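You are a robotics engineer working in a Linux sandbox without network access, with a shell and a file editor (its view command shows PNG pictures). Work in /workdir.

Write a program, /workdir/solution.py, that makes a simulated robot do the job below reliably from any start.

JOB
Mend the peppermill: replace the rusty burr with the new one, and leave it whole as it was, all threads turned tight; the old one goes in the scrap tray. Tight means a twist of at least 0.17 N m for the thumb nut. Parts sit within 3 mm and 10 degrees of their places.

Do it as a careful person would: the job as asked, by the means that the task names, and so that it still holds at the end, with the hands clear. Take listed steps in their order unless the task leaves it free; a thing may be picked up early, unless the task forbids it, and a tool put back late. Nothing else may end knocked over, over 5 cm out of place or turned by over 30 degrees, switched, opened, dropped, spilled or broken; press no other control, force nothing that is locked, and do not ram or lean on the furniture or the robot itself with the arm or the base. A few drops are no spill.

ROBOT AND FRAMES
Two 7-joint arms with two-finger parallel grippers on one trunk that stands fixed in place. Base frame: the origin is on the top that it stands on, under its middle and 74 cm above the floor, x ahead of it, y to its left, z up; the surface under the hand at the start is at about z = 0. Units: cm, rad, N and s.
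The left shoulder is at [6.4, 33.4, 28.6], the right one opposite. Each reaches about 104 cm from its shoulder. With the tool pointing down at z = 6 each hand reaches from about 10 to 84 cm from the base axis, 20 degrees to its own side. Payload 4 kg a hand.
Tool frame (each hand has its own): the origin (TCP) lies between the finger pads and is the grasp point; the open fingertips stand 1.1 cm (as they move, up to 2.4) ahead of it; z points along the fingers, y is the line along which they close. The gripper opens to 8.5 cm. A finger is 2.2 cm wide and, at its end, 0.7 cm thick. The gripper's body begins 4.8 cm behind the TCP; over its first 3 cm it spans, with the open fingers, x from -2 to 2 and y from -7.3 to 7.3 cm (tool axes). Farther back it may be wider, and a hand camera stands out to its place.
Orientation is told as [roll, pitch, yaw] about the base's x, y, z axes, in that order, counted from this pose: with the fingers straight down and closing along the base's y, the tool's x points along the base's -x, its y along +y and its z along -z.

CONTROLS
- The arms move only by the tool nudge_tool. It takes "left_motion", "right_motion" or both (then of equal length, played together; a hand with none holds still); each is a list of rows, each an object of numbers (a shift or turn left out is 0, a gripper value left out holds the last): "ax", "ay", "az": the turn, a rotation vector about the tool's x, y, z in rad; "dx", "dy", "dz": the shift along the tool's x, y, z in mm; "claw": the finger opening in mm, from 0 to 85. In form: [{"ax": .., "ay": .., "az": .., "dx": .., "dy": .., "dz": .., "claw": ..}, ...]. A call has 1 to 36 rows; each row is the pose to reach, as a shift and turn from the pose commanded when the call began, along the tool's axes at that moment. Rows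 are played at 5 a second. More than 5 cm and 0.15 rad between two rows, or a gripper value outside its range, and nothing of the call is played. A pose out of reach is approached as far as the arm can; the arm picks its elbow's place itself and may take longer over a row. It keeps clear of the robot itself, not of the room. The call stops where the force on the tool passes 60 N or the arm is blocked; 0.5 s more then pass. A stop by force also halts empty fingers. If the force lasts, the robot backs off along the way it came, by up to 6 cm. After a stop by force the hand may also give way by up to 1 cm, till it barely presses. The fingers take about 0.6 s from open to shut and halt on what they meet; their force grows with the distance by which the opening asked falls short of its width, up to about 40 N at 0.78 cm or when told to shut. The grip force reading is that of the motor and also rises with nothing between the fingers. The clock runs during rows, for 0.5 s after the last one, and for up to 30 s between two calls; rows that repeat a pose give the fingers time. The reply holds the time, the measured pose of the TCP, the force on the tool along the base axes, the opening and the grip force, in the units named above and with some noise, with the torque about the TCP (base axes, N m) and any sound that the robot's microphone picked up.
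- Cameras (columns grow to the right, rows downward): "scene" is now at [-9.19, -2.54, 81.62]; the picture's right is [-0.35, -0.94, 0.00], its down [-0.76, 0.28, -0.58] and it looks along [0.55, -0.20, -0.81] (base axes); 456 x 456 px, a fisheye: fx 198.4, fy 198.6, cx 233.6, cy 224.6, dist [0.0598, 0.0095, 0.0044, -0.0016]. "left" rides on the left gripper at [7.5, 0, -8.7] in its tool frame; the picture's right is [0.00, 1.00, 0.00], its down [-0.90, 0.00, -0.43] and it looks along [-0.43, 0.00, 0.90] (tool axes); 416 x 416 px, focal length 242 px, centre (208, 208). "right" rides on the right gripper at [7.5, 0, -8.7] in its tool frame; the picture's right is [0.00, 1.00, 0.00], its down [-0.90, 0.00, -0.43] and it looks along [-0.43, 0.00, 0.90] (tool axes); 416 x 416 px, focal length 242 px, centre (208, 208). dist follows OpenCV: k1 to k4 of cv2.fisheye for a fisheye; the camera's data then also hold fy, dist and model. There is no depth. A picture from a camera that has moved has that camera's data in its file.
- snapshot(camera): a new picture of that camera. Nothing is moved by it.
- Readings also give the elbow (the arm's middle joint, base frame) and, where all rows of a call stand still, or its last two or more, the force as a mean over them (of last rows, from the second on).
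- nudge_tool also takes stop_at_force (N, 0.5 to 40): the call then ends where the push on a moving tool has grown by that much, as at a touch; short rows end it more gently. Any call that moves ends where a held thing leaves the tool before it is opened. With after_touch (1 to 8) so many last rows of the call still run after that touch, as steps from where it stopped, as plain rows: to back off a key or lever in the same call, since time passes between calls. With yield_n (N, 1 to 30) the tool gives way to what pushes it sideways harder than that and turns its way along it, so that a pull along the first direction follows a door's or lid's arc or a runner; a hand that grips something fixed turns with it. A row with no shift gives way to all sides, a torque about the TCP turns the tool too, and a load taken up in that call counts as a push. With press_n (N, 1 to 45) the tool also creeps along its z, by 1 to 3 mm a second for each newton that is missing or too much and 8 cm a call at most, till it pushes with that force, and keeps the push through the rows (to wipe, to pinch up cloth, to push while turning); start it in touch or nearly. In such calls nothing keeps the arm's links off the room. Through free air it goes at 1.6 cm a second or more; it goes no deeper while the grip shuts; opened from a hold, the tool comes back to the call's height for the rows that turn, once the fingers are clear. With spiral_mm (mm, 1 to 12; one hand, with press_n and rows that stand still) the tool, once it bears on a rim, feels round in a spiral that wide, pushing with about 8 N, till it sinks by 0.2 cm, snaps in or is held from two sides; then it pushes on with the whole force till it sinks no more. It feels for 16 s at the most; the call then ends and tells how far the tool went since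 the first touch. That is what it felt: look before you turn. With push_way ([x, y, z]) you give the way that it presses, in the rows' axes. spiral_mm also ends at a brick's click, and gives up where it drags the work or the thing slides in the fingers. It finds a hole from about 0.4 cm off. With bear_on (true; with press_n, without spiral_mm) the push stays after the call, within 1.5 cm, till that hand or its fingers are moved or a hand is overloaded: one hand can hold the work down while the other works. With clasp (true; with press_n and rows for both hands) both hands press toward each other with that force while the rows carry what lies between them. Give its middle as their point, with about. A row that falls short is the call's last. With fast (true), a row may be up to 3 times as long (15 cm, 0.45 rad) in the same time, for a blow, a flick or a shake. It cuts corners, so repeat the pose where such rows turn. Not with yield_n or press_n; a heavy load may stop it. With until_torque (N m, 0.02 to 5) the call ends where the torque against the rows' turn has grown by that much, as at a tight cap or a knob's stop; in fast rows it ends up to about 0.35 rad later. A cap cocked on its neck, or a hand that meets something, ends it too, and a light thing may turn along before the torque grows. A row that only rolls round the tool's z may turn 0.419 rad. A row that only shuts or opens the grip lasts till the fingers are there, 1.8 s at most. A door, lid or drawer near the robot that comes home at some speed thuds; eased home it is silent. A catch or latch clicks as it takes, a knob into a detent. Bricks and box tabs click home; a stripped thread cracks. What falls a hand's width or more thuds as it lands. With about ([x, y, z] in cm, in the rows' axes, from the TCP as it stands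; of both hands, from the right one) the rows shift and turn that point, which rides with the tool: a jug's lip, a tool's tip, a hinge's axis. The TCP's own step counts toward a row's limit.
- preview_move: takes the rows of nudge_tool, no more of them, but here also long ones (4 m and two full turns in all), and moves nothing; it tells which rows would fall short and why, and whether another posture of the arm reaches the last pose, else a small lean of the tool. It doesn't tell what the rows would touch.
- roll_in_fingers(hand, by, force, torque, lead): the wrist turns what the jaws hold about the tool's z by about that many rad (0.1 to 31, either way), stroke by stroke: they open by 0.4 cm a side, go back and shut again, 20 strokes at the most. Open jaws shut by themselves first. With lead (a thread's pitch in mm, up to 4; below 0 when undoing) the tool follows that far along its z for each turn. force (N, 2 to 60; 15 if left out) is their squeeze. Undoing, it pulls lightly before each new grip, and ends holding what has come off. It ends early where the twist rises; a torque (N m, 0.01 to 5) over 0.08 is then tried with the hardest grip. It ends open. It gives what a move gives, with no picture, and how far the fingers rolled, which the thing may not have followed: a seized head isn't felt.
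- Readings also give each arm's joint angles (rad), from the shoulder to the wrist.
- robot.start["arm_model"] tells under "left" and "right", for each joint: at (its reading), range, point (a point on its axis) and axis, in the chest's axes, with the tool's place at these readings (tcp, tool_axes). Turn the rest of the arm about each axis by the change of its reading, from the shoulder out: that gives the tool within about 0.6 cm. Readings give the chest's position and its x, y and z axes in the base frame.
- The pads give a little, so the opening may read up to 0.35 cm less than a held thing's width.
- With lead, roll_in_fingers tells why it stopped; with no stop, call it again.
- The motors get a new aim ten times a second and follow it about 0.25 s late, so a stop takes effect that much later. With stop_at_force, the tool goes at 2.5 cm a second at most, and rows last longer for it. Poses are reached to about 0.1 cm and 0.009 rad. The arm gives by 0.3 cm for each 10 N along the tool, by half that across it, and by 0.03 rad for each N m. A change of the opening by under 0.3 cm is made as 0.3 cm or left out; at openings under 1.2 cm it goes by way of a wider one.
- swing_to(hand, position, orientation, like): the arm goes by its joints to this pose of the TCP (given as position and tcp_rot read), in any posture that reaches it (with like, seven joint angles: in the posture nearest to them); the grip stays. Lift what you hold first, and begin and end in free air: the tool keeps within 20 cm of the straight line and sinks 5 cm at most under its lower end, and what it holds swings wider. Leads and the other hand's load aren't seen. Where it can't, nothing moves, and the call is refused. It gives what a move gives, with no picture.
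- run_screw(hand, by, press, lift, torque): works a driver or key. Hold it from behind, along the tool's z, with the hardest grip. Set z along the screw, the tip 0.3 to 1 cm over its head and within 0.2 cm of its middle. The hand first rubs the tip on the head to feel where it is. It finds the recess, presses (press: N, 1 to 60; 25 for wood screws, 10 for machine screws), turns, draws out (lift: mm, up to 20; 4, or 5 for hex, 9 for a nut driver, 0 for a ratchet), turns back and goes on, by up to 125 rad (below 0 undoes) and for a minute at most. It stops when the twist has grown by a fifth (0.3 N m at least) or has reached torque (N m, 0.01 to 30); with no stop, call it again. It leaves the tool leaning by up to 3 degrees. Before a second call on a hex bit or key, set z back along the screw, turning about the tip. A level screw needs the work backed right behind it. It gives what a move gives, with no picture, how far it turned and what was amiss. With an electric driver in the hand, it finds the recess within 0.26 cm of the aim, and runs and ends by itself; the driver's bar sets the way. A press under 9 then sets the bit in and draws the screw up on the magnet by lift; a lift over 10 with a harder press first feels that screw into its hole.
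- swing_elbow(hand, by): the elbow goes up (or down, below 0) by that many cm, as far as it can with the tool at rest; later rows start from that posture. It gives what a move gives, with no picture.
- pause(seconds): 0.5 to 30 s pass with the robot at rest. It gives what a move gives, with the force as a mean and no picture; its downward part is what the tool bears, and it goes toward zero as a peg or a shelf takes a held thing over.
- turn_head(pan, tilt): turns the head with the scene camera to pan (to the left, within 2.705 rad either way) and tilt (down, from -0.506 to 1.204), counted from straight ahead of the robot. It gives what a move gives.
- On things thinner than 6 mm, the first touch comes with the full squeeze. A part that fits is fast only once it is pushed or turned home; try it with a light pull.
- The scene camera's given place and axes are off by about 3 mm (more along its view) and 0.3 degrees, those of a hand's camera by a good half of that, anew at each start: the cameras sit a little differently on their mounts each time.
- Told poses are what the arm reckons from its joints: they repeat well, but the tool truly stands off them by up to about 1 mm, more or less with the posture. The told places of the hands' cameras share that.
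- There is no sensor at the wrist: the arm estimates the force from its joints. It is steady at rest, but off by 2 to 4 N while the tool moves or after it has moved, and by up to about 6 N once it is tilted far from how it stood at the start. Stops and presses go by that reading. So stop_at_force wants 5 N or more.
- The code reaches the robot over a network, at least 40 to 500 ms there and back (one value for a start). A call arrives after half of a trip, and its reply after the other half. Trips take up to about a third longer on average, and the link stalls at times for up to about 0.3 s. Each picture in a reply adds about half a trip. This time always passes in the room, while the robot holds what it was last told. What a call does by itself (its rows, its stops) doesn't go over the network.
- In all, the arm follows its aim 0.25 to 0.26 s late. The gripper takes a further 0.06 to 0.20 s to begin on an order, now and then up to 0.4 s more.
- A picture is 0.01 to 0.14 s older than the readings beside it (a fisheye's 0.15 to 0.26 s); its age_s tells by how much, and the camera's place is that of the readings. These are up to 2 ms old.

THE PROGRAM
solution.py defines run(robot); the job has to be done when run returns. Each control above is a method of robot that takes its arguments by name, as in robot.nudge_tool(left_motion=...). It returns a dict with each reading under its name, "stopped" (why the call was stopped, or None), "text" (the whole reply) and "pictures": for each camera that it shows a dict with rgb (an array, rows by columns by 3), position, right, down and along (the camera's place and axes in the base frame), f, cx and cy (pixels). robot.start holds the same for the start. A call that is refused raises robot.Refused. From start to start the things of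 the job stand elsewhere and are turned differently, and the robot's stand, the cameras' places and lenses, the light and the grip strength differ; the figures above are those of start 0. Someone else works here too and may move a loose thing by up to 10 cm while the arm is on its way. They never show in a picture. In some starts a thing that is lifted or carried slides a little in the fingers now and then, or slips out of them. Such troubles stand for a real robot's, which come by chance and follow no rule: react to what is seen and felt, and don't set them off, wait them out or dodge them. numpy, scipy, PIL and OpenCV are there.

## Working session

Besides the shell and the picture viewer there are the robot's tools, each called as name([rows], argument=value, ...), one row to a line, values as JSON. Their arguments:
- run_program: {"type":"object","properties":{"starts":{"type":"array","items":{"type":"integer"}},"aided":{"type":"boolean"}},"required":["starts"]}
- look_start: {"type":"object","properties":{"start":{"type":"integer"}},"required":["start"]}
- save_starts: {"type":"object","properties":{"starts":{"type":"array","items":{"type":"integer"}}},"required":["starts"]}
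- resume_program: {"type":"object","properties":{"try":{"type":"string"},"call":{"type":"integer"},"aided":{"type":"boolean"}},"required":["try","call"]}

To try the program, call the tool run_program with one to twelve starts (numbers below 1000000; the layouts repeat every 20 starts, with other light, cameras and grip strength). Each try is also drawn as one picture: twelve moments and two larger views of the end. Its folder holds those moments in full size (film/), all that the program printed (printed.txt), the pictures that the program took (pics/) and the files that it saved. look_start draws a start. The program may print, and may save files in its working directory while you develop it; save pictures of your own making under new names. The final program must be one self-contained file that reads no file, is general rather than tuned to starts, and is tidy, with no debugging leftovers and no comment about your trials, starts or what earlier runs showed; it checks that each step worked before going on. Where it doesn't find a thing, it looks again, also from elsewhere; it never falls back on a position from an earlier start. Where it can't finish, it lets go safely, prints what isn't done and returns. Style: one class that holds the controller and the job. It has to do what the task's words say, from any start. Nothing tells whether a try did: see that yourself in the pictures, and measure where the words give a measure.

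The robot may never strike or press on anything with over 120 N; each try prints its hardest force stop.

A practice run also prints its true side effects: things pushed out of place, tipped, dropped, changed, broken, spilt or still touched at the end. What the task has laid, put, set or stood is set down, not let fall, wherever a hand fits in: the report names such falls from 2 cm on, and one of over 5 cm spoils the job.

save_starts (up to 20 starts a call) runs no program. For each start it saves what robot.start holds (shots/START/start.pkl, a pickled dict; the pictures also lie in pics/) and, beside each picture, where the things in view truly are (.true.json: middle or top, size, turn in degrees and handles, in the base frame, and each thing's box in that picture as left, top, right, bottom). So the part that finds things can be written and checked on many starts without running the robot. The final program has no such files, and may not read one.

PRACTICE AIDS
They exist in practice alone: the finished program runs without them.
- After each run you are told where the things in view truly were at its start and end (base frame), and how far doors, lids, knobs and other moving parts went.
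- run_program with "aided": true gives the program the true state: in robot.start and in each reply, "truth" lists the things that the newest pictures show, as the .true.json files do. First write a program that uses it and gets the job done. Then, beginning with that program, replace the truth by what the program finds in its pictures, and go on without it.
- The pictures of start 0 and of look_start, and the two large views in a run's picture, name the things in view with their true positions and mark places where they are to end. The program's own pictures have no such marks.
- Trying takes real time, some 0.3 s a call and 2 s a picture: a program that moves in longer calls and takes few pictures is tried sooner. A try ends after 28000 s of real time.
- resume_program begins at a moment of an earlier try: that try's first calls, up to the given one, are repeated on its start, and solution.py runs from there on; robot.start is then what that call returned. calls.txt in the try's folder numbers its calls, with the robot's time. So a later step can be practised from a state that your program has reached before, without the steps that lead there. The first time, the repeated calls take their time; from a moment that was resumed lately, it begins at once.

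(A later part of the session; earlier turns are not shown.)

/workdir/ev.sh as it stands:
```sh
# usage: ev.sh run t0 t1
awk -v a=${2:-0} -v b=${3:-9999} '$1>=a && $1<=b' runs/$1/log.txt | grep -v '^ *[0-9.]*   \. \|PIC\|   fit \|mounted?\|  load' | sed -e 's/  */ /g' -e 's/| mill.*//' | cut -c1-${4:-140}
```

run_program(starts=[307,309,304,419,400,401,405,408,412,413,414,417], aided=true)

```text
start 307: the program ran to its end; ended at 227 s after 110 calls; force stops 0; side effects: none; picture: runs/028_start307/film.png
truly, at the start (base frame, cm): new burr middle [12.7, -7.5, 1.4], turned 166.0 degrees; mill barrel middle [14.0, 5.0, 12.0], turned -90.0 degrees; domed cover middle [14.0, 5.0, 16.9], turned -90.0 degrees; mill crank middle [14.0, 1.3, 20.4], turned -90.0 degrees; thumb nut middle [14.0, 5.0, 20.8], turned -90.0 degrees; mill scrap top [5.6, -18.4, 0.4], turned 85.0 degrees; leaflet middle [39.1, -21.0, 13.3], turned 90.0 degrees; leaflet middle [35.6, 31.0, 13.3], turned -101.0 degrees
truly, at the end (base frame, cm): new burr middle [12.7, -7.5, 1.4], turned 166.0 degrees; mill barrel middle [14.1, 5.1, 12.0], turned -90.0 degrees; domed cover middle [14.1, 5.1, 16.9], turned -90.0 degrees; mill crank middle [36.0, -14.8, 1.2], turned 68.0 degrees; thumb nut middle [-2.1, 13.2, 1.1], turned -153.0 degrees; mill scrap top [5.6, -18.4, 0.4], turned 85.0 degrees; leaflet middle [35.6, 31.0, 13.3], turned -101.0 degrees; leaflet middle [39.1, -21.0, 13.3], turned 90.0 degrees
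truly, parts that move: white pizza box right side turns from 90 (shut) to 0 (open) degrees: 0 at the start, 0 to 0 on the way, 0 at the end; white pizza box right front ear turns from 90 (shut) to 0 (open) degrees: -0 at the start, -0 to -0 on the way, -0 at the end; white pizza box right back ear turns from 90 (shut) to 0 (open) degrees: 0 at the start, 0 to 0 on the way, 0 at the end; white pizza box front wall turns from 90 (shut) to 0 (open) degrees: -0 at the start, -0 to -0 on the way, -0 at the end; white pizza box wall top turns from 90 (shut) to 0 (open) degrees: -0 at the start, -0 to -0 on the way, -0 at the end; white pizza box inner wall turns from 90 (shut) to 0 (open) degrees: 0 at the start, 0 to 0 on the way, 0 at the end
Stopped: there is no way to put the crank down.
Not done: crank to the table, cover to the table, barrel to the table, old burr to the tray, new burr to the mill, barrel to the mill, cover to the mill, crank to the mill, nut to the mill
real 261 cpu 17 []

start 309: the program ran to its end; ended at 545 s after 315 calls; force stops 0; side effects: none; picture: runs/028_start309/film.png
truly, at the start (base frame, cm): new burr middle [22.3, 42.7, 1.4], turned -37.0 degrees; mill barrel middle [55.0, 36.0, 12.0], turned -180.0 degrees; domed cover middle [55.0, 36.0, 16.9], turned -180.0 degrees; mill crank middle [51.3, 36.0, 20.4], turned -180.0 degrees; thumb nut middle [55.0, 36.0, 20.8], turned -180.0 degrees; mill scrap top [31.4, 37.9, 0.4], turned -178.0 degrees; leaflet middle [29.0, 10.9, 13.3], turned 0.0 degrees; white pizza box right lid wing middle [44.2, -10.4, 0.2], turned to 0.0 degrees (shut 90.0, open 0.0); scrap tray middle [31.4, 37.9, 1.1], turned -178.0 degrees; white pizza box right back ear middle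 [56.2, -9.4, 0.2], turned to 0.0 degrees (shut 90.0, open 0.0); pepper mill base middle [55.0, 36.0, 10.3], turned -180.0 degrees; white pizza box lid middle [44.6, -21.0, 0.2], turned to 0.0 degrees (shut 90.0, open 0.0)
truly, at the end (base frame, cm): mill barrel middle [55.1, 36.1, 12.0], turned -165.0 degrees; domed cover middle [55.2, 36.0, 16.9], turned -163.0 degrees; mill crank middle [51.5, 35.2, 20.3], turned -168.0 degrees; thumb nut middle [55.1, 36.1, 20.8], turned -169.0 degrees; rusty burr middle [31.6, 38.0, 1.8], turned 159.0 degrees; mill scrap top [31.4, 37.9, 0.4], turned -178.0 degrees; scrap tray middle [31.4, 37.9, 1.1], turned -178.0 degrees
truly, parts that move: white pizza box right lid wing turns from 90 (shut) to 0 (open) degrees: 0 at the start, 0 to 0 on the way, 0 at the end; white pizza box right back ear turns from 90 (shut) to 0 (open) degrees: 0 at the start, 0 to 0 on the way, 0 at the end; white pizza box lid turns from 90 (shut) to 0 (open) degrees: 0 at the start, 0 to 0 on the way, 0 at the end; white pizza box back wall turns from 90 (shut) to 0 (open) degrees: -0 at the start, -0 to -0 on the way, -0 at the end; white pizza box lid flap turns from 90 (shut) to 0 (open) degrees: 0 at the start, 0 to 0 on the way, 0 at the end; white pizza box left lid wing turns from 90 (shut) to 0 (open) degrees: 0 at the start, 0 to 0 on the way, 0 at the end; white pizza box right side turns from 90 (shut) to 0 (open) degrees: 0 at the start, 0 to 0 on the way, 0 at the end; white pizza box left back ear turns from 90 (shut) to 0 (open) degrees: 0 at the start, 0 to 0 on the way, 0 at the end
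The mill has its new burr and is tight again; the rusty burr is in the scrap tray.
real 936 cpu 21 []

start 304: the program ran to its end; ended at 503 s after 305 calls; force stops 0; side effects: none; picture: runs/028_start304/film.png
truly, at the start (base frame, cm): new burr middle [58.7, -32.1, 1.4], turned -97.0 degrees; mill barrel middle [50.0, -21.0, 12.0], turned 0.0 degrees; domed cover middle [50.0, -21.0, 16.9], turned 0.0 degrees; mill crank middle [53.7, -21.0, 20.4], turned 0.0 degrees; thumb nut middle [50.0, -21.0, 20.8], turned 0.0 degrees; mill scrap top [79.6, -32.6, 0.4], turned 55.0 degrees; leaflet middle [29.4, 4.5, 13.3], turned -13.0 degrees
truly, at the end (base frame, cm): mill barrel middle [49.6, -21.1, 12.0], turned 2.0 degrees; domed cover middle [49.6, -21.2, 16.9], turned 5.0 degrees; mill crank middle [53.3, -21.1, 20.3], turned 1.0 degrees; mill scrap top [79.7, -32.6, 0.4], turned 55.0 degrees; white pizza box left front ear middle [24.6, 47.5, 0.2], turned to -0.0 degrees (shut 90.0, open 0.0); white pizza box left side middle [36.8, 47.6, 0.2], turned to 0.0 degrees (shut 90.0, open 0.0); white pizza box front wall middle [24.8, 36.0, 0.2], turned to -0.0 degrees (shut 90.0, open 0.0); white pizza box middle [36.8, 36.0, 0.2], turned -90.0 degrees; white pizza box wall top middle [22.0, 36.0, 0.2], turned to -0.0 degrees (shut 90.0, open 0.0); white pizza box inner wall middle [19.3, 36.0, 0.2], turned to 0.0 degrees (shut 90.0, open 0.0); white pizza box left back ear middle [48.9, 47.5, 0.2], turned to 0.0 degrees (shut 90.0, open 0.0)
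truly, parts that move: white pizza box right back ear turns from 90 (shut) to 0 (open) degrees: 0 at the start, 0 to 0 on the way, 0 at the end; white pizza box right side turns from 90 (shut) to 0 (open) degrees: 0 at the start, 0 to 0 on the way, 0 at the end; white pizza box right lid wing turns from 90 (shut) to 0 (open) degrees: 0 at the start, 0 to 0 on the way, 0 at the end; white pizza box right front ear turns from 90 (shut) to 0 (open) degrees: -0 at the start, -0 to -0 on the way, -0 at the end; white pizza box back wall turns from 90 (shut) to 0 (open) degrees: -0 at the start, -0 to -0 on the way, -0 at the end; white pizza box lid turns from 90 (shut) to 0 (open) degrees: 0 at the start, 0 to 0 on the way, 0 at the end; white pizza box left back ear turns from 90 (shut) to 0 (open) degrees: 0 at the start, 0 to 0 on the way, 0 at the end; white pizza box left lid wing turns from 90 (shut) to 0 (open) degrees: 0 at the start, 0 to 0 on the way, 0 at the end
The mill has its new burr and is tight again; the rusty burr is in the scrap tray.
real 795 cpu 21 []

start 419: the program ran to its end; ended at 648 s after 325 calls; force stops 0; side effects: none; picture: runs/028_start419/film.png
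truly, at the start (base frame, cm): new burr middle [71.8, -34.9, 1.4], turned -27.0 degrees; mill barrel middle [55.0, -16.0, 12.0], turned 0.0 degrees; domed cover middle [55.0, -16.0, 16.9], turned 0.0 degrees; mill crank middle [58.7, -16.0, 20.4], turned 0.0 degrees; thumb nut middle [55.0, -16.0, 20.8], turned 0.0 degrees; mill scrap top [74.1, -22.7, 0.4], turned -84.0 degrees; leaflet middle [32.8, 6.9, 13.3], turned -2.0 degrees; pepper mill base middle [55.0, -16.0, 10.3], turned 0.0 degrees; white pizza box right side middle [41.8, 29.4, 0.2], turned to 0.0 degrees (shut 90.0, open 0.0); white pizza box right back ear middle [53.9, 29.4, 0.2], turned to 0.0 degrees (shut 90.0, open 0.0)
truly, at the end (base frame, cm): mill barrel middle [54.9, -16.0, 12.0], turned -3.0 degrees; domed cover middle [54.9, -15.9, 16.9], turned 0.0 degrees; mill crank middle [58.6, -16.0, 20.3], turned -1.0 degrees; white pizza box left front ear middle [29.6, 52.5, 0.2], turned to -0.0 degrees (shut 90.0, open 0.0); white pizza box front wall middle [29.8, 41.0, 0.2], turned to -0.0 degrees (shut 90.0, open 0.0); white pizza box wall top middle [27.0, 41.0, 0.2], turned to -0.0 degrees (shut 90.0, open 0.0); white pizza box inner wall middle [24.3, 41.0, 0.2], turned to 0.0 degrees (shut 90.0, open 0.0); white pizza box left side middle [41.8, 52.6, 0.2], turned to 0.0 degrees (shut 90.0, open 0.0); white pizza box middle [41.8, 41.0, 0.2], turned -90.0 degrees; white pizza box right front ear middle [29.6, 29.4, 0.2], turned to -0.0 degrees (shut 90.0, open 0.0)
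truly, parts that move: white pizza box right side turns from 90 (shut) to 0 (open) degrees: 0 at the start, 0 to 0 on the way, 0 at the end; white pizza box right back ear turns from 90 (shut) to 0 (open) degrees: 0 at the start, 0 to 0 on the way, 0 at the end; white pizza box right front ear turns from 90 (shut) to 0 (open) degrees: -0 at the start, -0 to -0 on the way, -0 at the end; white pizza box right lid wing turns from 90 (shut) to 0 (open) degrees: 0 at the start, 0 to 0 on the way, 0 at the end; white pizza box back wall turns from 90 (shut) to 0 (open) degrees: -0 at the start, -0 to -0 on the way, -0 at the end; white pizza box lid turns from 90 (shut) to 0 (open) degrees: 0 at the start, 0 to 0 on the way, 0 at the end; white pizza box left back ear turns from 90 (shut) to 0 (open) degrees: 0 at the start, 0 to 0 on the way, 0 at the end; white pizza box front wall turns from 90 (shut) to 0 (open) degrees: -0 at the start, -0 to -0 on the way, -0 at the end
The mill has its new burr and is tight again; the rusty burr is in the scrap tray.
real 1143 cpu 21 []

start 400: the program ran to its end; ended at 532 s after 314 calls; force stops 0; side effects: none; picture: runs/028_start400/film.png
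truly, at the start (base frame, cm): new burr middle [63.1, -22.2, 1.4], turned 57.0 degrees; mill barrel middle [50.0, -21.0, 12.0], turned 0.0 degrees; domed cover middle [50.0, -21.0, 16.9], turned 0.0 degrees; mill crank middle [53.7, -21.0, 20.4], turned 0.0 degrees; thumb nut middle [50.0, -21.0, 20.8], turned 0.0 degrees; mill scrap top [82.2, -15.2, 0.4], turned 19.0 degrees; leaflet middle [30.4, 6.5, 13.3], turned -8.0 degrees
truly, at the end (base frame, cm): mill barrel middle [50.3, -21.0, 12.0], turned -1.0 degrees; domed cover middle [50.2, -21.0, 16.9], turned -1.0 degrees; mill crank middle [54.0, -21.1, 20.3], turned -2.0 degrees; rusty burr middle [82.6, -15.0, 1.8], turned -67.0 degrees; mill scrap top [82.3, -15.2, 0.4], turned 19.0 degrees; white pizza box left front ear middle [24.6, 47.5, 0.2], turned to -0.0 degrees (shut 90.0, open 0.0); white pizza box left side middle [36.8, 47.6, 0.2], turned to 0.0 degrees (shut 90.0, open 0.0); white pizza box front wall middle [24.8, 36.0, 0.2], turned to -0.0 degrees (shut 90.0, open 0.0); white pizza box middle [36.8, 36.0, 0.2], turned -90.0 degrees; white pizza box wall top middle [22.0, 36.0, 0.2], turned to -0.0 degrees (shut 90.0, open 0.0); white pizza box inner wall middle [19.3, 36.0, 0.2], turned to 0.0 degrees (shut 90.0, open 0.0); white pizza box left back ear middle [48.9, 47.5, 0.2], turned to 0.0 degrees (shut 90.0, open 0.0)
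truly, parts that move: white pizza box right back ear turns from 90 (shut) to 0 (open) degrees: 0 at the start, 0 to 0 on the way, 0 at the end; white pizza box right side turns from 90 (shut) to 0 (open) degrees: 0 at the start, 0 to 0 on the way, 0 at the end; white pizza box right lid wing turns from 90 (shut) to 0 (open) degrees: 0 at the start, 0 to 0 on the way, 0 at the end; white pizza box back wall turns from 90 (shut) to 0 (open) degrees: -0 at the start, -0 to -0 on the way, -0 at the end; white pizza box right front ear turns from 90 (shut) to 0 (open) degrees: -0 at the start, -0 to -0 on the way, -0 at the end; white pizza box lid turns from 90 (shut) to 0 (open) degrees: 0 at the start, 0 to 0 on the way, 0 at the end; white pizza box left back ear turns from 90 (shut) to 0 (open) degrees: 0 at the start, 0 to 0 on the way, 0 at the end; white pizza box left lid wing turns from 90 (shut) to 0 (open) degrees: 0 at the start, 0 to 0 on the way, 0 at the end
The mill has its new burr and is tight again; the rusty burr is in the scrap tray.
real 911 cpu 21 []

start 401: the program ran to its end; ended at 558 s after 331 calls; force stops 0; side effects: none; picture: runs/028_start401/film.png
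truly, at the start (base frame, cm): new burr middle [45.1, 45.2, 1.4], turned -71.0 degrees; mill barrel middle [55.0, 36.0, 12.0], turned -180.0 degrees; domed cover middle [55.0, 36.0, 16.9], turned -180.0 degrees; mill crank middle [51.3, 36.0, 20.4], turned -180.0 degrees; thumb nut middle [55.0, 36.0, 20.8], turned -180.0 degrees; mill scrap top [32.2, 34.6, 0.4], turned -34.0 degrees; leaflet middle [29.0, 10.9, 13.3], turned 0.0 degrees; scrap tray middle [32.2, 34.6, 1.1], turned -34.0 degrees; white pizza box right lid wing middle [44.2, -10.4, 0.2], turned to 0.0 degrees (shut 90.0, open 0.0); meat pide middle [19.5, -7.5, 2.1], turned 2.0 degrees
truly, at the end (base frame, cm): mill barrel middle [54.8, 36.0, 12.0], turned -178.0 degrees; domed cover middle [54.8, 36.0, 16.9], turned 178.0 degrees; mill crank middle [51.2, 36.0, 20.3], turned 179.0 degrees; thumb nut middle [54.9, 36.0, 20.8], turned -173.0 degrees; rusty burr middle [32.2, 34.7, 1.8], turned -111.0 degrees; mill scrap top [32.2, 34.6, 0.4], turned -34.0 degrees; scrap tray middle [32.2, 34.6, 1.1], turned -34.0 degrees
truly, parts that move: white pizza box right lid wing turns from 90 (shut) to 0 (open) degrees: 0 at the start, 0 to 0 on the way, 0 at the end; white pizza box lid turns from 90 (shut) to 0 (open) degrees: 0 at the start, 0 to 0 on the way, 0 at the end; white pizza box right back ear turns from 90 (shut) to 0 (open) degrees: 0 at the start, 0 to 0 on the way, 0 at the end; white pizza box lid flap turns from 90 (shut) to 0 (open) degrees: 0 at the start, 0 to 0 on the way, 0 at the end; white pizza box back wall turns from 90 (shut) to 0 (open) degrees: -0 at the start, -0 to -0 on the way, -0 at the end; white pizza box left lid wing turns from 90 (shut) to 0 (open) degrees: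 0 at the start, 0 to 0 on the way, 0 at the end; white pizza box left back ear turns from 90 (shut) to 0 (open) degrees: 0 at the start, 0 to 0 on the way, 0 at the end; white pizza box left side turns from 90 (shut) to 0 (open) degrees: 0 at the start, 0 to 0 on the way, 0 at the end
The mill has its new burr and is tight again; the rusty burr is in the scrap tray.
real 912 cpu 22 ['search barrel']

start 405: the program ran to its end; ended at 572 s after 311 calls; force stops 0; side effects: none; picture: runs/028_start405/film.png
truly, at the start (base frame, cm): new burr middle [68.6, -7.9, 1.4], turned -82.0 degrees; mill barrel middle [55.0, -16.0, 12.0], turned 0.0 degrees; domed cover middle [55.0, -16.0, 16.9], turned 0.0 degrees; mill crank middle [58.7, -16.0, 20.4], turned 0.0 degrees; thumb nut middle [55.0, -16.0, 20.8], turned 0.0 degrees; mill scrap top [89.1, -12.9, 0.4], turned -29.0 degrees; leaflet middle [32.9, 5.7, 13.3], turned 6.0 degrees; white pizza box right side middle [41.8, 29.4, 0.2], turned to 0.0 degrees (shut 90.0, open 0.0); white pizza box right front ear middle [29.6, 29.4, 0.2], turned to -0.0 degrees (shut 90.0, open 0.0); pepper mill base middle [55.0, -16.0, 10.3], turned 0.0 degrees; white pizza box right back ear middle [53.9, 29.4, 0.2], turned to 0.0 degrees (shut 90.0, open 0.0)
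truly, at the end (base frame, cm): mill barrel middle [55.0, -16.0, 12.0], turned -1.0 degrees; domed cover middle [55.0, -16.0, 16.9], turned 1.0 degrees; mill crank middle [58.7, -16.0, 20.3], turned -1.0 degrees; mill scrap top [89.1, -12.9, 0.4], turned -29.0 degrees; white pizza box left front ear middle [29.6, 52.5, 0.2], turned to -0.0 degrees (shut 90.0, open 0.0); white pizza box front wall middle [29.8, 41.0, 0.2], turned to -0.0 degrees (shut 90.0, open 0.0); white pizza box wall top middle [27.0, 41.0, 0.2], turned to -0.0 degrees (shut 90.0, open 0.0); white pizza box inner wall middle [24.3, 41.0, 0.2], turned to 0.0 degrees (shut 90.0, open 0.0); white pizza box left side middle [41.8, 52.6, 0.2], turned to 0.0 degrees (shut 90.0, open 0.0); white pizza box middle [41.8, 41.0, 0.2], turned -90.0 degrees; white pizza box right front ear middle [29.6, 29.4, 0.2], turned to -0.0 degrees (shut 90.0, open 0.0)
truly, parts that move: white pizza box right side turns from 90 (shut) to 0 (open) degrees: 0 at the start, 0 to 0 on the way, 0 at the end; white pizza box right front ear turns from 90 (shut) to 0 (open) degrees: -0 at the start, -0 to -0 on the way, -0 at the end; white pizza box right back ear turns from 90 (shut) to 0 (open) degrees: 0 at the start, 0 to 0 on the way, 0 at the end; white pizza box back wall turns from 90 (shut) to 0 (open) degrees: -0 at the start, -0 to -0 on the way, -0 at the end; white pizza box right lid wing turns from 90 (shut) to 0 (open) degrees: 0 at the start, 0 to 0 on the way, 0 at the end; white pizza box lid turns from 90 (shut) to 0 (open) degrees: 0 at the start, 0 to 0 on the way, 0 at the end; white pizza box left back ear turns from 90 (shut) to 0 (open) degrees: 0 at the start, 0 to 0 on the way, 0 at the end;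 white pizza box front wall turns from 90 (shut) to 0 (open) degrees: -0 at the start, -0 to -0 on the way, -0 at the end
The mill has its new burr and is tight again; the rusty burr is in the scrap tray.
real 926 cpu 20 []

start 408: the program ran to its end; ended at 660 s after 401 calls; force stops 0; side effects: none; picture: runs/028_start408/film.png
truly, at the start (base frame, cm): new burr middle [71.0, -25.4, 1.4], turned -71.0 degrees; mill barrel middle [55.0, -16.0, 12.0], turned 0.0 degrees; domed cover middle [55.0, -16.0, 16.9], turned 0.0 degrees; mill crank middle [58.7, -16.0, 20.4], turned 0.0 degrees; thumb nut middle [55.0, -16.0, 20.8], turned 0.0 degrees; mill scrap top [85.5, -20.6, 0.4], turned 35.0 degrees; leaflet middle [35.4, 10.4, 13.3], turned -1.0 degrees
truly, at the end (base frame, cm): mill barrel middle [54.7, -16.0, 12.0], turned -2.0 degrees; domed cover middle [54.7, -16.0, 16.9], turned 2.0 degrees; mill crank middle [58.4, -16.0, 20.3], turned -2.0 degrees; white pizza box left front ear middle [29.6, 52.5, 0.2], turned to -0.0 degrees (shut 90.0, open 0.0); white pizza box front wall middle [29.8, 41.0, 0.2], turned to -0.0 degrees (shut 90.0, open 0.0); white pizza box wall top middle [27.0, 41.0, 0.2], turned to -0.0 degrees (shut 90.0, open 0.0); white pizza box inner wall middle [24.3, 41.0, 0.2], turned to 0.0 degrees (shut 90.0, open 0.0); white pizza box left side middle [41.8, 52.6, 0.2], turned to 0.0 degrees (shut 90.0, open 0.0); white pizza box middle [41.8, 41.0, 0.2], turned -90.0 degrees; white pizza box right front ear middle [29.6, 29.4, 0.2], turned to -0.0 degrees (shut 90.0, open 0.0)
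truly, parts that move: white pizza box right side turns from 90 (shut) to 0 (open) degrees: 0 at the start, 0 to 0 on the way, 0 at the end; white pizza box right back ear turns from 90 (shut) to 0 (open) degrees: 0 at the start, 0 to 0 on the way, 0 at the end; white pizza box right front ear turns from 90 (shut) to 0 (open) degrees: -0 at the start, -0 to -0 on the way, -0 at the end; white pizza box back wall turns from 90 (shut) to 0 (open) degrees: -0 at the start, -0 to -0 on the way, -0 at the end; white pizza box right lid wing turns from 90 (shut) to 0 (open) degrees: 0 at the start, 0 to 0 on the way, 0 at the end; white pizza box lid turns from 90 (shut) to 0 (open) degrees: 0 at the start, 0 to 0 on the way, 0 at the end; white pizza box left back ear turns from 90 (shut) to 0 (open) degrees: 0 at the start, 0 to 0 on the way, 0 at the end; white pizza box front wall turns from 90 (shut) to 0 (open) degrees: -0 at the start, -0 to -0 on the way, -0 at the end
The mill has its new burr and is tight again; the rusty burr is in the scrap tray.
real 1103 cpu 25 ['search barrel', 'search barrel', 'search nut']

start 412: the program ran to its end; ended at 523 s after 309 calls; force stops 0; side effects: none; picture: runs/028_start412/film.png
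truly, at the start (base frame, cm): new burr middle [37.9, 39.7, 1.4], turned 50.0 degrees; mill barrel middle [55.0, 36.0, 12.0], turned -180.0 degrees; domed cover middle [55.0, 36.0, 16.9], turned -180.0 degrees; mill crank middle [51.3, 36.0, 20.4], turned -180.0 degrees; thumb nut middle [55.0, 36.0, 20.8], turned -180.0 degrees; mill scrap top [34.5, 30.2, 0.4], turned 174.0 degrees; leaflet middle [29.0, 10.9, 13.3], turned 0.0 degrees
truly, at the end (base frame, cm): mill barrel middle [55.0, 36.0, 12.0], turned -180.0 degrees; domed cover middle [55.0, 36.0, 16.9], turned 179.0 degrees; mill crank middle [51.3, 36.1, 20.3], turned 178.0 degrees; thumb nut middle [55.0, 36.0, 20.8], turned -153.0 degrees; rusty burr middle [34.4, 30.0, 1.8], turned 135.0 degrees; mill scrap top [34.5, 30.2, 0.4], turned 174.0 degrees; scrap tray middle [34.5, 30.2, 1.1], turned 174.0 degrees
truly, parts that move: white pizza box right lid wing turns from 90 (shut) to 0 (open) degrees: 0 at the start, 0 to 0 on the way, 0 at the end; white pizza box lid turns from 90 (shut) to 0 (open) degrees: 0 at the start, 0 to 0 on the way, 0 at the end; white pizza box lid flap turns from 90 (shut) to 0 (open) degrees: 0 at the start, 0 to 0 on the way, 0 at the end; white pizza box right back ear turns from 90 (shut) to 0 (open) degrees: 0 at the start, 0 to 0 on the way, 0 at the end; white pizza box back wall turns from 90 (shut) to 0 (open) degrees: -0 at the start, -0 to -0 on the way, -0 at the end; white pizza box left lid wing turns from 90 (shut) to 0 (open) degrees: 0 at the start, 0 to 0 on the way, 0 at the end; white pizza box left back ear turns from 90 (shut) to 0 (open) degrees: 0 at the start, 0 to 0 on the way, 0 at the end; white pizza box left side turns from 90 (shut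) to 0 (open) degrees: 0 at the start, 0 to 0 on the way, 0 at the end
The mill has its new burr and is tight again; the rusty burr is in the scrap tray.
real 852 cpu 22 []

start 413: the program ran to its end; ended at 531 s after 311 calls; force stops 0; side effects: none; picture: runs/028_start413/film.png
truly, at the start (base frame, cm): new burr middle [40.7, 38.0, 1.4], turned 81.0 degrees; mill barrel middle [55.0, 36.0, 12.0], turned 180.0 degrees; domed cover middle [55.0, 36.0, 16.9], turned 180.0 degrees; mill crank middle [51.3, 36.0, 20.4], turned 180.0 degrees; thumb nut middle [55.0, 36.0, 20.8], turned -180.0 degrees; mill scrap top [33.6, 52.3, 0.4], turned 108.0 degrees; leaflet middle [29.0, 10.9, 13.3], turned 0.0 degrees
truly, at the end (base frame, cm): mill barrel middle [54.9, 35.9, 12.0], turned 180.0 degrees; domed cover middle [54.9, 35.9, 16.9], turned -180.0 degrees; mill crank middle [51.3, 35.9, 20.3], turned 179.0 degrees; thumb nut middle [55.0, 35.9, 20.8], turned -156.0 degrees; rusty burr middle [33.5, 52.5, 1.8], turned 136.0 degrees; mill scrap top [33.6, 52.3, 0.4], turned 108.0 degrees; scrap tray middle [33.6, 52.3, 1.1], turned 108.0 degrees
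truly, parts that move: white pizza box right lid wing turns from 90 (shut) to 0 (open) degrees: 0 at the start, 0 to 0 on the way, 0 at the end; white pizza box lid turns from 90 (shut) to 0 (open) degrees: 0 at the start, 0 to 0 on the way, 0 at the end; white pizza box lid flap turns from 90 (shut) to 0 (open) degrees: 0 at the start, 0 to 0 on the way, 0 at the end; white pizza box right back ear turns from 90 (shut) to 0 (open) degrees: 0 at the start, 0 to 0 on the way, 0 at the end; white pizza box back wall turns from 90 (shut) to 0 (open) degrees: -0 at the start, -0 to -0 on the way, -0 at the end; white pizza box left lid wing turns from 90 (shut) to 0 (open) degrees: 0 at the start, 0 to 0 on the way, 0 at the end; white pizza box left back ear turns from 90 (shut) to 0 (open) degrees: 0 at the start, 0 to 0 on the way, 0 at the end; white pizza box left side turns from 90 (shut) to 0 (open) degrees: 0 at the start, 0 to 0 on the way, 0 at the end
The mill has its new burr and is tight again; the rusty burr is in the scrap tray.
real 909 cpu 21 []

start 414: the program ran to its end; ended at 575 s after 307 calls; force stops 0; side effects: none; picture: runs/028_start414/film.png
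truly, at the start (base frame, cm): new burr middle [43.6, 47.1, 1.4], turned 11.0 degrees; mill barrel middle [55.0, 36.0, 12.0], turned 180.0 degrees; domed cover middle [55.0, 36.0, 16.9], turned 180.0 degrees; mill crank middle [51.3, 36.0, 20.4], turned 180.0 degrees; mill scrap top [35.1, 35.6, 0.4], turned 143.0 degrees; leaflet middle [29.0, 10.9, 13.3], turned 0.0 degrees; scrap tray middle [35.1, 35.6, 1.1], turned 143.0 degrees; white pizza box right lid wing middle [44.2, -10.4, 0.2], turned to 0.0 degrees (shut 90.0, open 0.0); white pizza box right back ear middle [56.1, -9.5, 0.2], turned to 0.0 degrees (shut 90.0, open 0.0); pepper mill base middle [55.0, 36.0, 10.3], turned 180.0 degrees
truly, at the end (base frame, cm): mill barrel middle [55.1, 35.7, 12.0], turned -180.0 degrees; domed cover middle [55.1, 35.7, 16.9], turned -179.0 degrees; mill crank middle [51.4, 35.8, 20.3], turned 179.0 degrees; thumb nut middle [55.1, 35.7, 20.8], turned -156.0 degrees; rusty burr middle [35.0, 35.6, 1.8], turned -157.0 degrees; mill scrap top [35.1, 35.6, 0.4], turned 143.0 degrees; scrap tray middle [35.1, 35.6, 1.1], turned 143.0 degrees
truly, parts that move: white pizza box right lid wing turns from 90 (shut) to 0 (open) degrees: 0 at the start, 0 to 0 on the way, 0 at the end; white pizza box right back ear turns from 90 (shut) to 0 (open) degrees: 0 at the start, 0 to 0 on the way, 0 at the end; white pizza box lid turns from 90 (shut) to 0 (open) degrees: 0 at the start, 0 to 0 on the way, 0 at the end; white pizza box back wall turns from 90 (shut) to 0 (open) degrees: -0 at the start, -0 to -0 on the way, -0 at the end; white pizza box lid flap turns from 90 (shut) to 0 (open) degrees: 0 at the start, 0 to 0 on the way, 0 at the end; white pizza box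 left lid wing turns from 90 (shut) to 0 (open) degrees: 0 at the start, 0 to 0 on the way, 0 at the end; white pizza box right side turns from 90 (shut) to 0 (open) degrees: 0 at the start, 0 to 0 on the way, 0 at the end; white pizza box left back ear turns from 90 (shut) to 0 (open) degrees: 0 at the start, 0 to 0 on the way, 0 at the end
The mill has its new burr and is tight again; the rusty burr is in the scrap tray.
real 919 cpu 21 []

start 417: the program ran to its end; ended at 372 s after 291 calls; force stops 0; side effects: none; picture: runs/028_start417/film.png
truly, at the start (base frame, cm): new burr middle [2.8, 10.2, 1.4], turned -61.0 degrees; mill barrel middle [14.0, 5.0, 12.0], turned -90.0 degrees; domed cover middle [14.0, 5.0, 16.9], turned -90.0 degrees; mill crank middle [14.0, 1.3, 20.4], turned -90.0 degrees; thumb nut middle [14.0, 5.0, 20.8], turned -90.0 degrees; mill scrap top [10.4, -13.0, 0.4], turned -175.0 degrees; leaflet middle [41.2, 36.4, 13.3], turned -94.0 degrees; leaflet middle [39.1, -21.0, 13.3], turned 90.0 degrees
truly, at the end (base frame, cm): new burr middle [5.0, 6.2, 1.3], turned 7.0 degrees; mill barrel middle [26.8, 5.8, 4.0], turned -97.0 degrees; domed cover middle [-3.2, 22.9, 1.5], turned 48.0 degrees; mill crank middle [23.5, 16.4, 1.9], turned -42.0 degrees; thumb nut middle [13.5, 23.7, 1.2], turned 109.0 degrees; rusty burr middle [10.1, -13.2, 1.8], turned -113.0 degrees; mill scrap top [10.4, -13.0, 0.4], turned -175.0 degrees; leaflet middle [41.2, 36.4, 13.3], turned -94.0 degrees; leaflet middle [39.1, -21.0, 13.3], turned 90.0 degrees
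truly, parts that move: white pizza box right side turns from 90 (shut) to 0 (open) degrees: 0 at the start, 0 to 0 on the way, 0 at the end; white pizza box right back ear turns from 90 (shut) to 0 (open) degrees: 0 at the start, 0 to 0 on the way, 0 at the end; white pizza box right front ear turns from 90 (shut) to 0 (open) degrees: -0 at the start, -0 to -0 on the way, -0 at the end; white pizza box front wall turns from 90 (shut) to 0 (open) degrees: -0 at the start, -0 to -0 on the way, -0 at the end; white pizza box wall top turns from 90 (shut) to 0 (open) degrees: -0 at the start, -0 to -0 on the way, -0 at the end; white pizza box inner wall turns from 90 (shut) to 0 (open) degrees: 0 at the start, 0 to 0 on the way, 0 at the end; white pizza box right lid wing turns from 90 (shut) to 0 (open) degrees: 0 at the start, 0 to 0 on the way, 0 at the end
Stopped: the new burr is not to be found standing anywhere.
Not done: new burr to the mill, barrel to the mill, cover to the mill, crank to the mill, nut to the mill
real 579 cpu 22 ['search nut', 'search new burr', 'search new burr']
```

```bash
cd /workdir && sh ev.sh 028_start307 0 999 200 | head -60; echo; sh ev.sh 028_start417 0 999 200 | tail -50
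```

```text
 49.1 CAL [14.13 5.08 -0.01 -0.22 0.39] [270. 270.1 269.5 269.8] 0.12
 49.1 FOUND mill [14.13 5.08 0. 4.71] err [ 0.13 0.08 0. -0.17] tilt 0
 49.1 FOUND tray [ 5.39 -18.77 0. 4.63] err [-0.21 -0.37 0. 0.21] tilt 0
 49.1 FOUND new burr [12.71 -7.5 0. 4.71] err [0.01 0. 0. 0. ] tilt 0
 49.1 TRANSFER nut table
 61.6 SPOT nut True [14.13 5.06 19.7 4.71] err [ 0.13 0.06 0. -0. ] tilt 0 
 177.9 OVER table True [in hand [-0.01, 0.04, 0.02] tilt 0] 
 187.7 SPOT nut True [-1.97 13.32 0. 3.3 ] err [ 0.13 0.12 0. -0. ] tilt 0 
 187.7 TRANSFER crank table
 187.7 refused [16. 21.6 6.5 1.6 0. ] right hand would fall short: row 7 (row 7: joint 6, 7 at its end (1 is at the shoulder); short by 0.2 cm and 0.122 rad; another posture of the arm reaches the las
 187.7 refused [16. 21.6 6.5 1.6 0. ] right hand would fall short: row 7, 8 (row 7: joint 6, 7 at its end (1 is at the shoulder); short by 0.2 cm and 0.14 rad; another posture of the arm reaches the l
 187.7 refused [16. 21.6 6.5 1.6 0. ] right hand would fall short: row 7, 8 (row 7: joint 6, 7 at its end (1 is at the shoulder); short by 0.3 cm and 0.175 rad; another posture of the arm reaches the 
 199.7 SPOT crank True [14.2 5.12 18.5 4.72] err [0.2 0.04 0. 0.16] tilt 5 
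 209.1 refused [13.3 25.3 6.5 2.4 0. ] right hand would fall short: row 2, 3 (row 2: the arm would meet the robot's body; short by 0.5 cm and 0.017 rad; no clear posture reaches the last pose from her
 209.1 refused [13.3 25.3 6.5 2.4 0. ] right hand would fall short: row 3, 4 (row 3: the arm would meet the other arm; short by 17.8 cm and 0.0 rad; no clear posture reaches the last pose from here; i
 209.1 refused [13.3 25.3 6.5 2.4 0. ] right hand would fall short: row 2, 3, 4 (row 2: the arm would meet the other arm; short by 1.3 cm and 0.035 rad; no clear posture reaches the last pose from her
 209.1 OVER table False [in hand [-0.2, 0.16, -0.06] tilt 5] 
 209.1 refused [13.3 25.3 6.5 2.4 0. ] right hand would fall short: row 2, 3 (row 2: the arm would meet the robot's body; short by 0.5 cm and 0.017 rad; no clear posture reaches the last pose from her
 209.1 refused [13.3 25.3 6.5 2.4 0. ] right hand would fall short: row 3, 4 (row 3: the arm would meet the other arm; short by 17.8 cm and 0.0 rad; no clear posture reaches the last pose from here; i
 209.1 refused [13.3 25.3 6.5 2.4 0. ] right hand would fall short: row 2, 3, 4 (row 2: the arm would meet the other arm; short by 1.3 cm and 0.035 rad; no clear posture reaches the last pose from her
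 209.1 OVER table False [in hand [-0.2, 0.16, -0.06] tilt 5] 
 209.1 refused [13.3 25.3 6.5 2.4 0. ] right hand would fall short: row 2, 3 (row 2: the arm would meet the robot's body; short by 0.5 cm and 0.017 rad; no clear posture reaches the last pose from her
 209.1 refused [13.3 25.3 6.5 2.4 0. ] right hand would fall short: row 3, 4 (row 3: the arm would meet the other arm; short by 17.8 cm and 0.0 rad; no clear posture reaches the last pose from here; i
 209.1 refused [13.3 25.3 6.5 2.4 0. ] right hand would fall short: row 2, 3, 4 (row 2: the arm would meet the other arm; short by 1.3 cm and 0.035 rad; no clear posture reaches the last pose from her
 209.1 OVER table False [in hand [-0.2, 0.16, -0.06] tilt 5] 

 280.0 refused [13.9 5.9 25.8 4.4 0.6] right hand would fall short: row 6, 7, 8 (row 6: the arm would meet the other arm; short by 7.7 cm and 0.209 rad; another posture of the arm reaches the last pos
 280.0 refused [13.9 5.9 25.8 4.4 0.6] right hand would fall short: row 6, 7, 8 (row 6: the arm would meet the other arm; short by 11.7 cm and 0.611 rad; another posture of the arm reaches the last po
 280.0 refused [14.1 5.8 25.8 4. 0.6] right hand would fall short: row 6, 7, 8 (row 6: the arm would meet the other arm; short by 9.7 cm and 0.349 rad; another posture of the arm reaches the last pose
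 280.0 refused [13.7 5.9 25.8 4.8 0.6] right hand would fall short: row 6, 7, 8 (row 6: the arm would meet the other arm; short by 9.0 cm and 0.297 rad; another posture of the arm reaches the last pos
 280.0 refused [13.7 5.9 25.8 4.8 0.6] right hand would fall short: row 7, 8, 9 (row 7: the arm would meet the other arm; short by 2.3 cm and 0.052 rad; another posture of the arm reaches the last pos
 280.0 refused [13.9 5.9 25.8 4.4 0.6] right hand would fall short: row 7, 8, 9 (row 7: the arm would meet the other arm; short by 5.8 cm and 0.244 rad; another posture of the arm reaches the last pos
 280.0 refused [14.1 5.8 25.8 4. 0.6] right hand would fall short: row 7, 8, 9 (row 7: the arm would meet the other arm; short by 7.1 cm and 0.401 rad; another posture of the arm reaches the last pose
 280.0 refused [13.5 5.8 25.8 5.2 0.6] right hand would fall short: row 6 (row 6: the arm would meet the other arm; short by 1.3 cm and 0.017 rad; another posture of the arm reaches the last pose)
 289.7 SPOT new burr False [ 2.75 10.36 0. 4.71] err [-2.65 -4.54 0. -0. ] tilt 0 
 289.7 SEARCH new burr
 301.0 SEARCHED new burr [ 5.48 15.26 0. 4.71] err [-0.02 0.16 0. -0. ] tilt 0
 301.0 refused [13.9 5.9 25.8 4.4 0.6] right hand would fall short: row 5, 6, 7 (row 5: the arm would meet the other arm; short by 1.3 cm and 0.052 rad; another posture of the arm reaches the last pos
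 301.0 refused [13.7 5.9 25.8 4.8 0.6] right hand would fall short: row 6, 7 (row 6: the arm would meet the other arm; short by 5.0 cm and 0.576 rad; another posture of the arm reaches the last pose)
 301.0 refused [13.7 5.9 25.8 4.8 0.6] right hand would fall short: row 7, 8 (row 7: the arm would meet the other arm; short by 5.0 cm and 0.576 rad; another posture of the arm reaches the last pose)
 301.0 refused [13.9 5.9 25.8 4.4 0.6] right hand would fall short: row 6, 7, 8 (row 6: the arm would meet the other arm; short by 1.0 cm and 0.07 rad; another posture of the arm reaches the last pose
 304.9 SPOT new burr True [ 5.5 15.32 0. 4.71] err [ 0. 0.22 0. -0. ] tilt 0 
 314.9 refused [13.5 5.9 25.9 4.8 0.6] right hand would fall short: row 2, 3 (row 2: the arm would meet the other arm; short by 5.0 cm and 0.576 rad; another posture of the arm reaches the last pose)
 314.9 refused [13.7 5.9 25.9 4.4 0.6] right hand would fall short: row 1, 2, 3 (row 1: the arm would meet the other arm; short by 1.3 cm and 0.052 rad; another posture of the arm reaches the last pos
 314.9 refused [13.5 5.9 25.9 4.8 0.6] right hand would fall short: row 3, 4 (row 3: the arm would meet the other arm; short by 5.0 cm and 0.576 rad; another posture of the arm reaches the last pose)
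 314.9 refused [13.7 5.9 25.9 4.4 0.6] right hand would fall short: row 2, 3, 4 (row 2: the arm would meet the other arm; short by 1.0 cm and 0.07 rad; another posture of the arm reaches the last pose
 314.9 refused [13.5 5.9 25.9 4.8 0.6] right hand would fall short: row 3, 4 (row 3: the arm would meet the other arm; short by 5.0 cm and 0.576 rad; another posture of the arm reaches the last pose)
 314.9 refused [13.7 5.9 25.9 4.4 0.6] right hand would fall short: row 2, 3, 4 (row 2: the arm would meet the other arm; short by 0.6 cm and 0.07 rad; another posture of the arm reaches the last pose
 314.9 refused [13.9 5.9 25.9 4. 0.6] right hand would fall short: row 3, 4, 5 (row 3: the arm would meet the other arm; short by 0.6 cm and 0.209 rad; another posture of the arm reaches the last pose
 314.9 refused [13.9 5.9 25.9 4. 0.6] right hand would fall short: row 3, 4, 5 (row 3: the arm would meet the other arm; short by 0.3 cm and 0.07 rad; another posture of the arm reaches the last pose)
 314.9 refused [14.1 5.8 25.9 3.6 0.6] right hand would fall short: row 3, 4, 5 (row 3: the arm would meet the other arm; short by 1.0 cm and 0.419 rad; another posture of the arm reaches the last pos
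 314.9 refused [14.1 5.8 25.9 3.6 0.6] right hand would fall short: row 1, 2, 3, 4, 5 (row 1: the arm would meet the other arm; short by 0.6 cm and 0.052 rad; another posture of the arm reaches the la
 318.5 LOST new burr
 318.5 OVER mill False [13.74 5.36 0. 4.83] err [-0.06 0.06 0. -0.54] tilt 0
 318.5 SEARCH new burr
 328.0 refused [ 5.4 15.5 31.5 3.9 0. ] right hand would fall short: row 2 (row 2: the arm would meet the other arm; short by 0.0 cm and 0.82 rad; another posture of the arm reaches the last pose)
 328.0 refused [ 5.4 15.5 31.5 3.9 0. ] right hand would fall short: row 2 (row 2: the arm would meet the other arm; short by 0.0 cm and 0.82 rad; another posture of the arm reaches the last pose)
 328.0 refused [ 5.4 15.5 31.5 3.9 0. ] right hand would fall short: row 2 (row 2: the arm would meet the other arm; short by 0.0 cm and 0.82 rad; another posture of the arm reaches the last pose)
 328.0 refused [ 5.4 15.5 31.5 2.4 0. ] right hand would fall short: row 1, 2, 3 (row 1: the arm would meet the other arm; short by 0.0 cm and 0.314 rad; another posture of the arm reaches the last po
 328.0 refused [ 5.4 15.5 31.5 2.4 0. ] right hand would fall short: row 1, 2, 3 (row 1: the arm would meet the other arm; short by 0.0 cm and 0.314 rad; another posture of the arm reaches the last po
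 328.0 refused [ 5.4 15.5 31.5 2.4 0. ] right hand would fall short: row 1, 2, 3 (row 1: the arm would meet the other arm; short by 0.0 cm and 0.314 rad; another posture of the arm reaches the last po
 344.9 refused [13.7 27.4 31.5 2.2 0. ] right hand would fall short: row 2 (row 2: the arm would meet the other arm; short by 7.6 cm and 0.0 rad; no clear posture reaches the last pose from here)
 344.9 refused [13.7 27.4 31.5 2.2 0. ] right hand would fall short: row 2 (row 2: the arm would meet the other arm; short by 7.6 cm and 0.017 rad; no clear posture reaches the last pose from here)
 344.9 refused [13.7 27.4 31.5 2.2 0. ] right hand would fall short: row 2 (row 2: the arm would meet the other arm; short by 7.6 cm and 0.017 rad; no clear posture reaches the last pose from here)
 344.9 refused [13.7 27.4 31.5 5.4 0. ] right hand would fall short: row 3, 4 (row 3: the arm would meet the other arm; short by 2.4 cm and 0.349 rad; no clear posture reaches the last pose from here)
 344.9 refused [13.7 27.4 31.5 5.4 0. ] right hand would fall short: row 3, 4 (row 3: the arm would meet the other arm; short by 2.4 cm and 0.349 rad; no clear posture reaches the last pose from here)
 344.9 refused [13.7 27.4 31.5 5.4 0. ] right hand would fall short: row 3, 4 (row 3: the arm would meet the other arm; short by 7.2 cm and 0.698 rad; no clear posture reaches the last pose from here)
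 365.6 refused [35.7 5.4 31.5 4.8 0. ] right hand would fall short: row 1, 2 (row 1: joint 1 at its end (1 is at the shoulder); short by 4.9 cm and 0.733 rad; another posture of the arm reaches the la
 365.6 refused [35.7 5.4 31.5 4.8 0. ] right hand would fall short: row 1, 2 (row 1: joint 1 at its end (1 is at the shoulder); short by 4.9 cm and 0.733 rad; another posture of the arm reaches the la
 365.6 refused [35.7 5.4 31.5 4.8 0. ] right hand would fall short: row 1, 2 (row 1: joint 1 at its end (1 is at the shoulder); short by 13.0 cm and 0.768 rad; another posture of the arm reaches the l
 365.6 refused [35.7 5.4 31.5 3.3 0. ] right hand would fall short: row 1, 2, 3, 4 (row 1: joint 1 at its end (1 is at the shoulder); short by 2.3 cm and 0.646 rad; another posture of the arm reaches 
 365.6 refused [35.7 5.4 31.5 3.3 0. ] right hand would fall short: row 1, 2, 3, 4 (row 1: joint 1 at its end (1 is at the shoulder); short by 2.4 cm and 0.698 rad; another posture of the arm reaches 
 365.6 refused [35.7 5.4 31.5 3.3 0. ] right hand would fall short: row 1, 2, 3, 4 (row 1: joint 1 at its end (1 is at the shoulder); short by 6.4 cm and 0.75 rad; another posture of the arm reaches t
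 365.6 refused [35.7 5.4 31.5 1.7 0. ] right hand would fall short: row 1, 2, 3, 4 (row 1: joint 1 at its end (1 is at the shoulder); short by 2.2 cm and 0.995 rad; another posture of the arm reaches 
 365.6 refused [35.7 5.4 31.5 1.7 0. ] right hand would fall short: row 1, 2, 3, 4 (row 1: joint 1 at its end (1 is at the shoulder); short by 2.3 cm and 1.03 rad; another posture of the arm reaches t
 365.6 refused [35.7 5.4 31.5 1.7 0. ] right hand would fall short: row 1, 2, 3, 4 (row 1: joint 1 at its end (1 is at the shoulder); short by 6.4 cm and 1.152 rad; another posture of the arm reaches 
```

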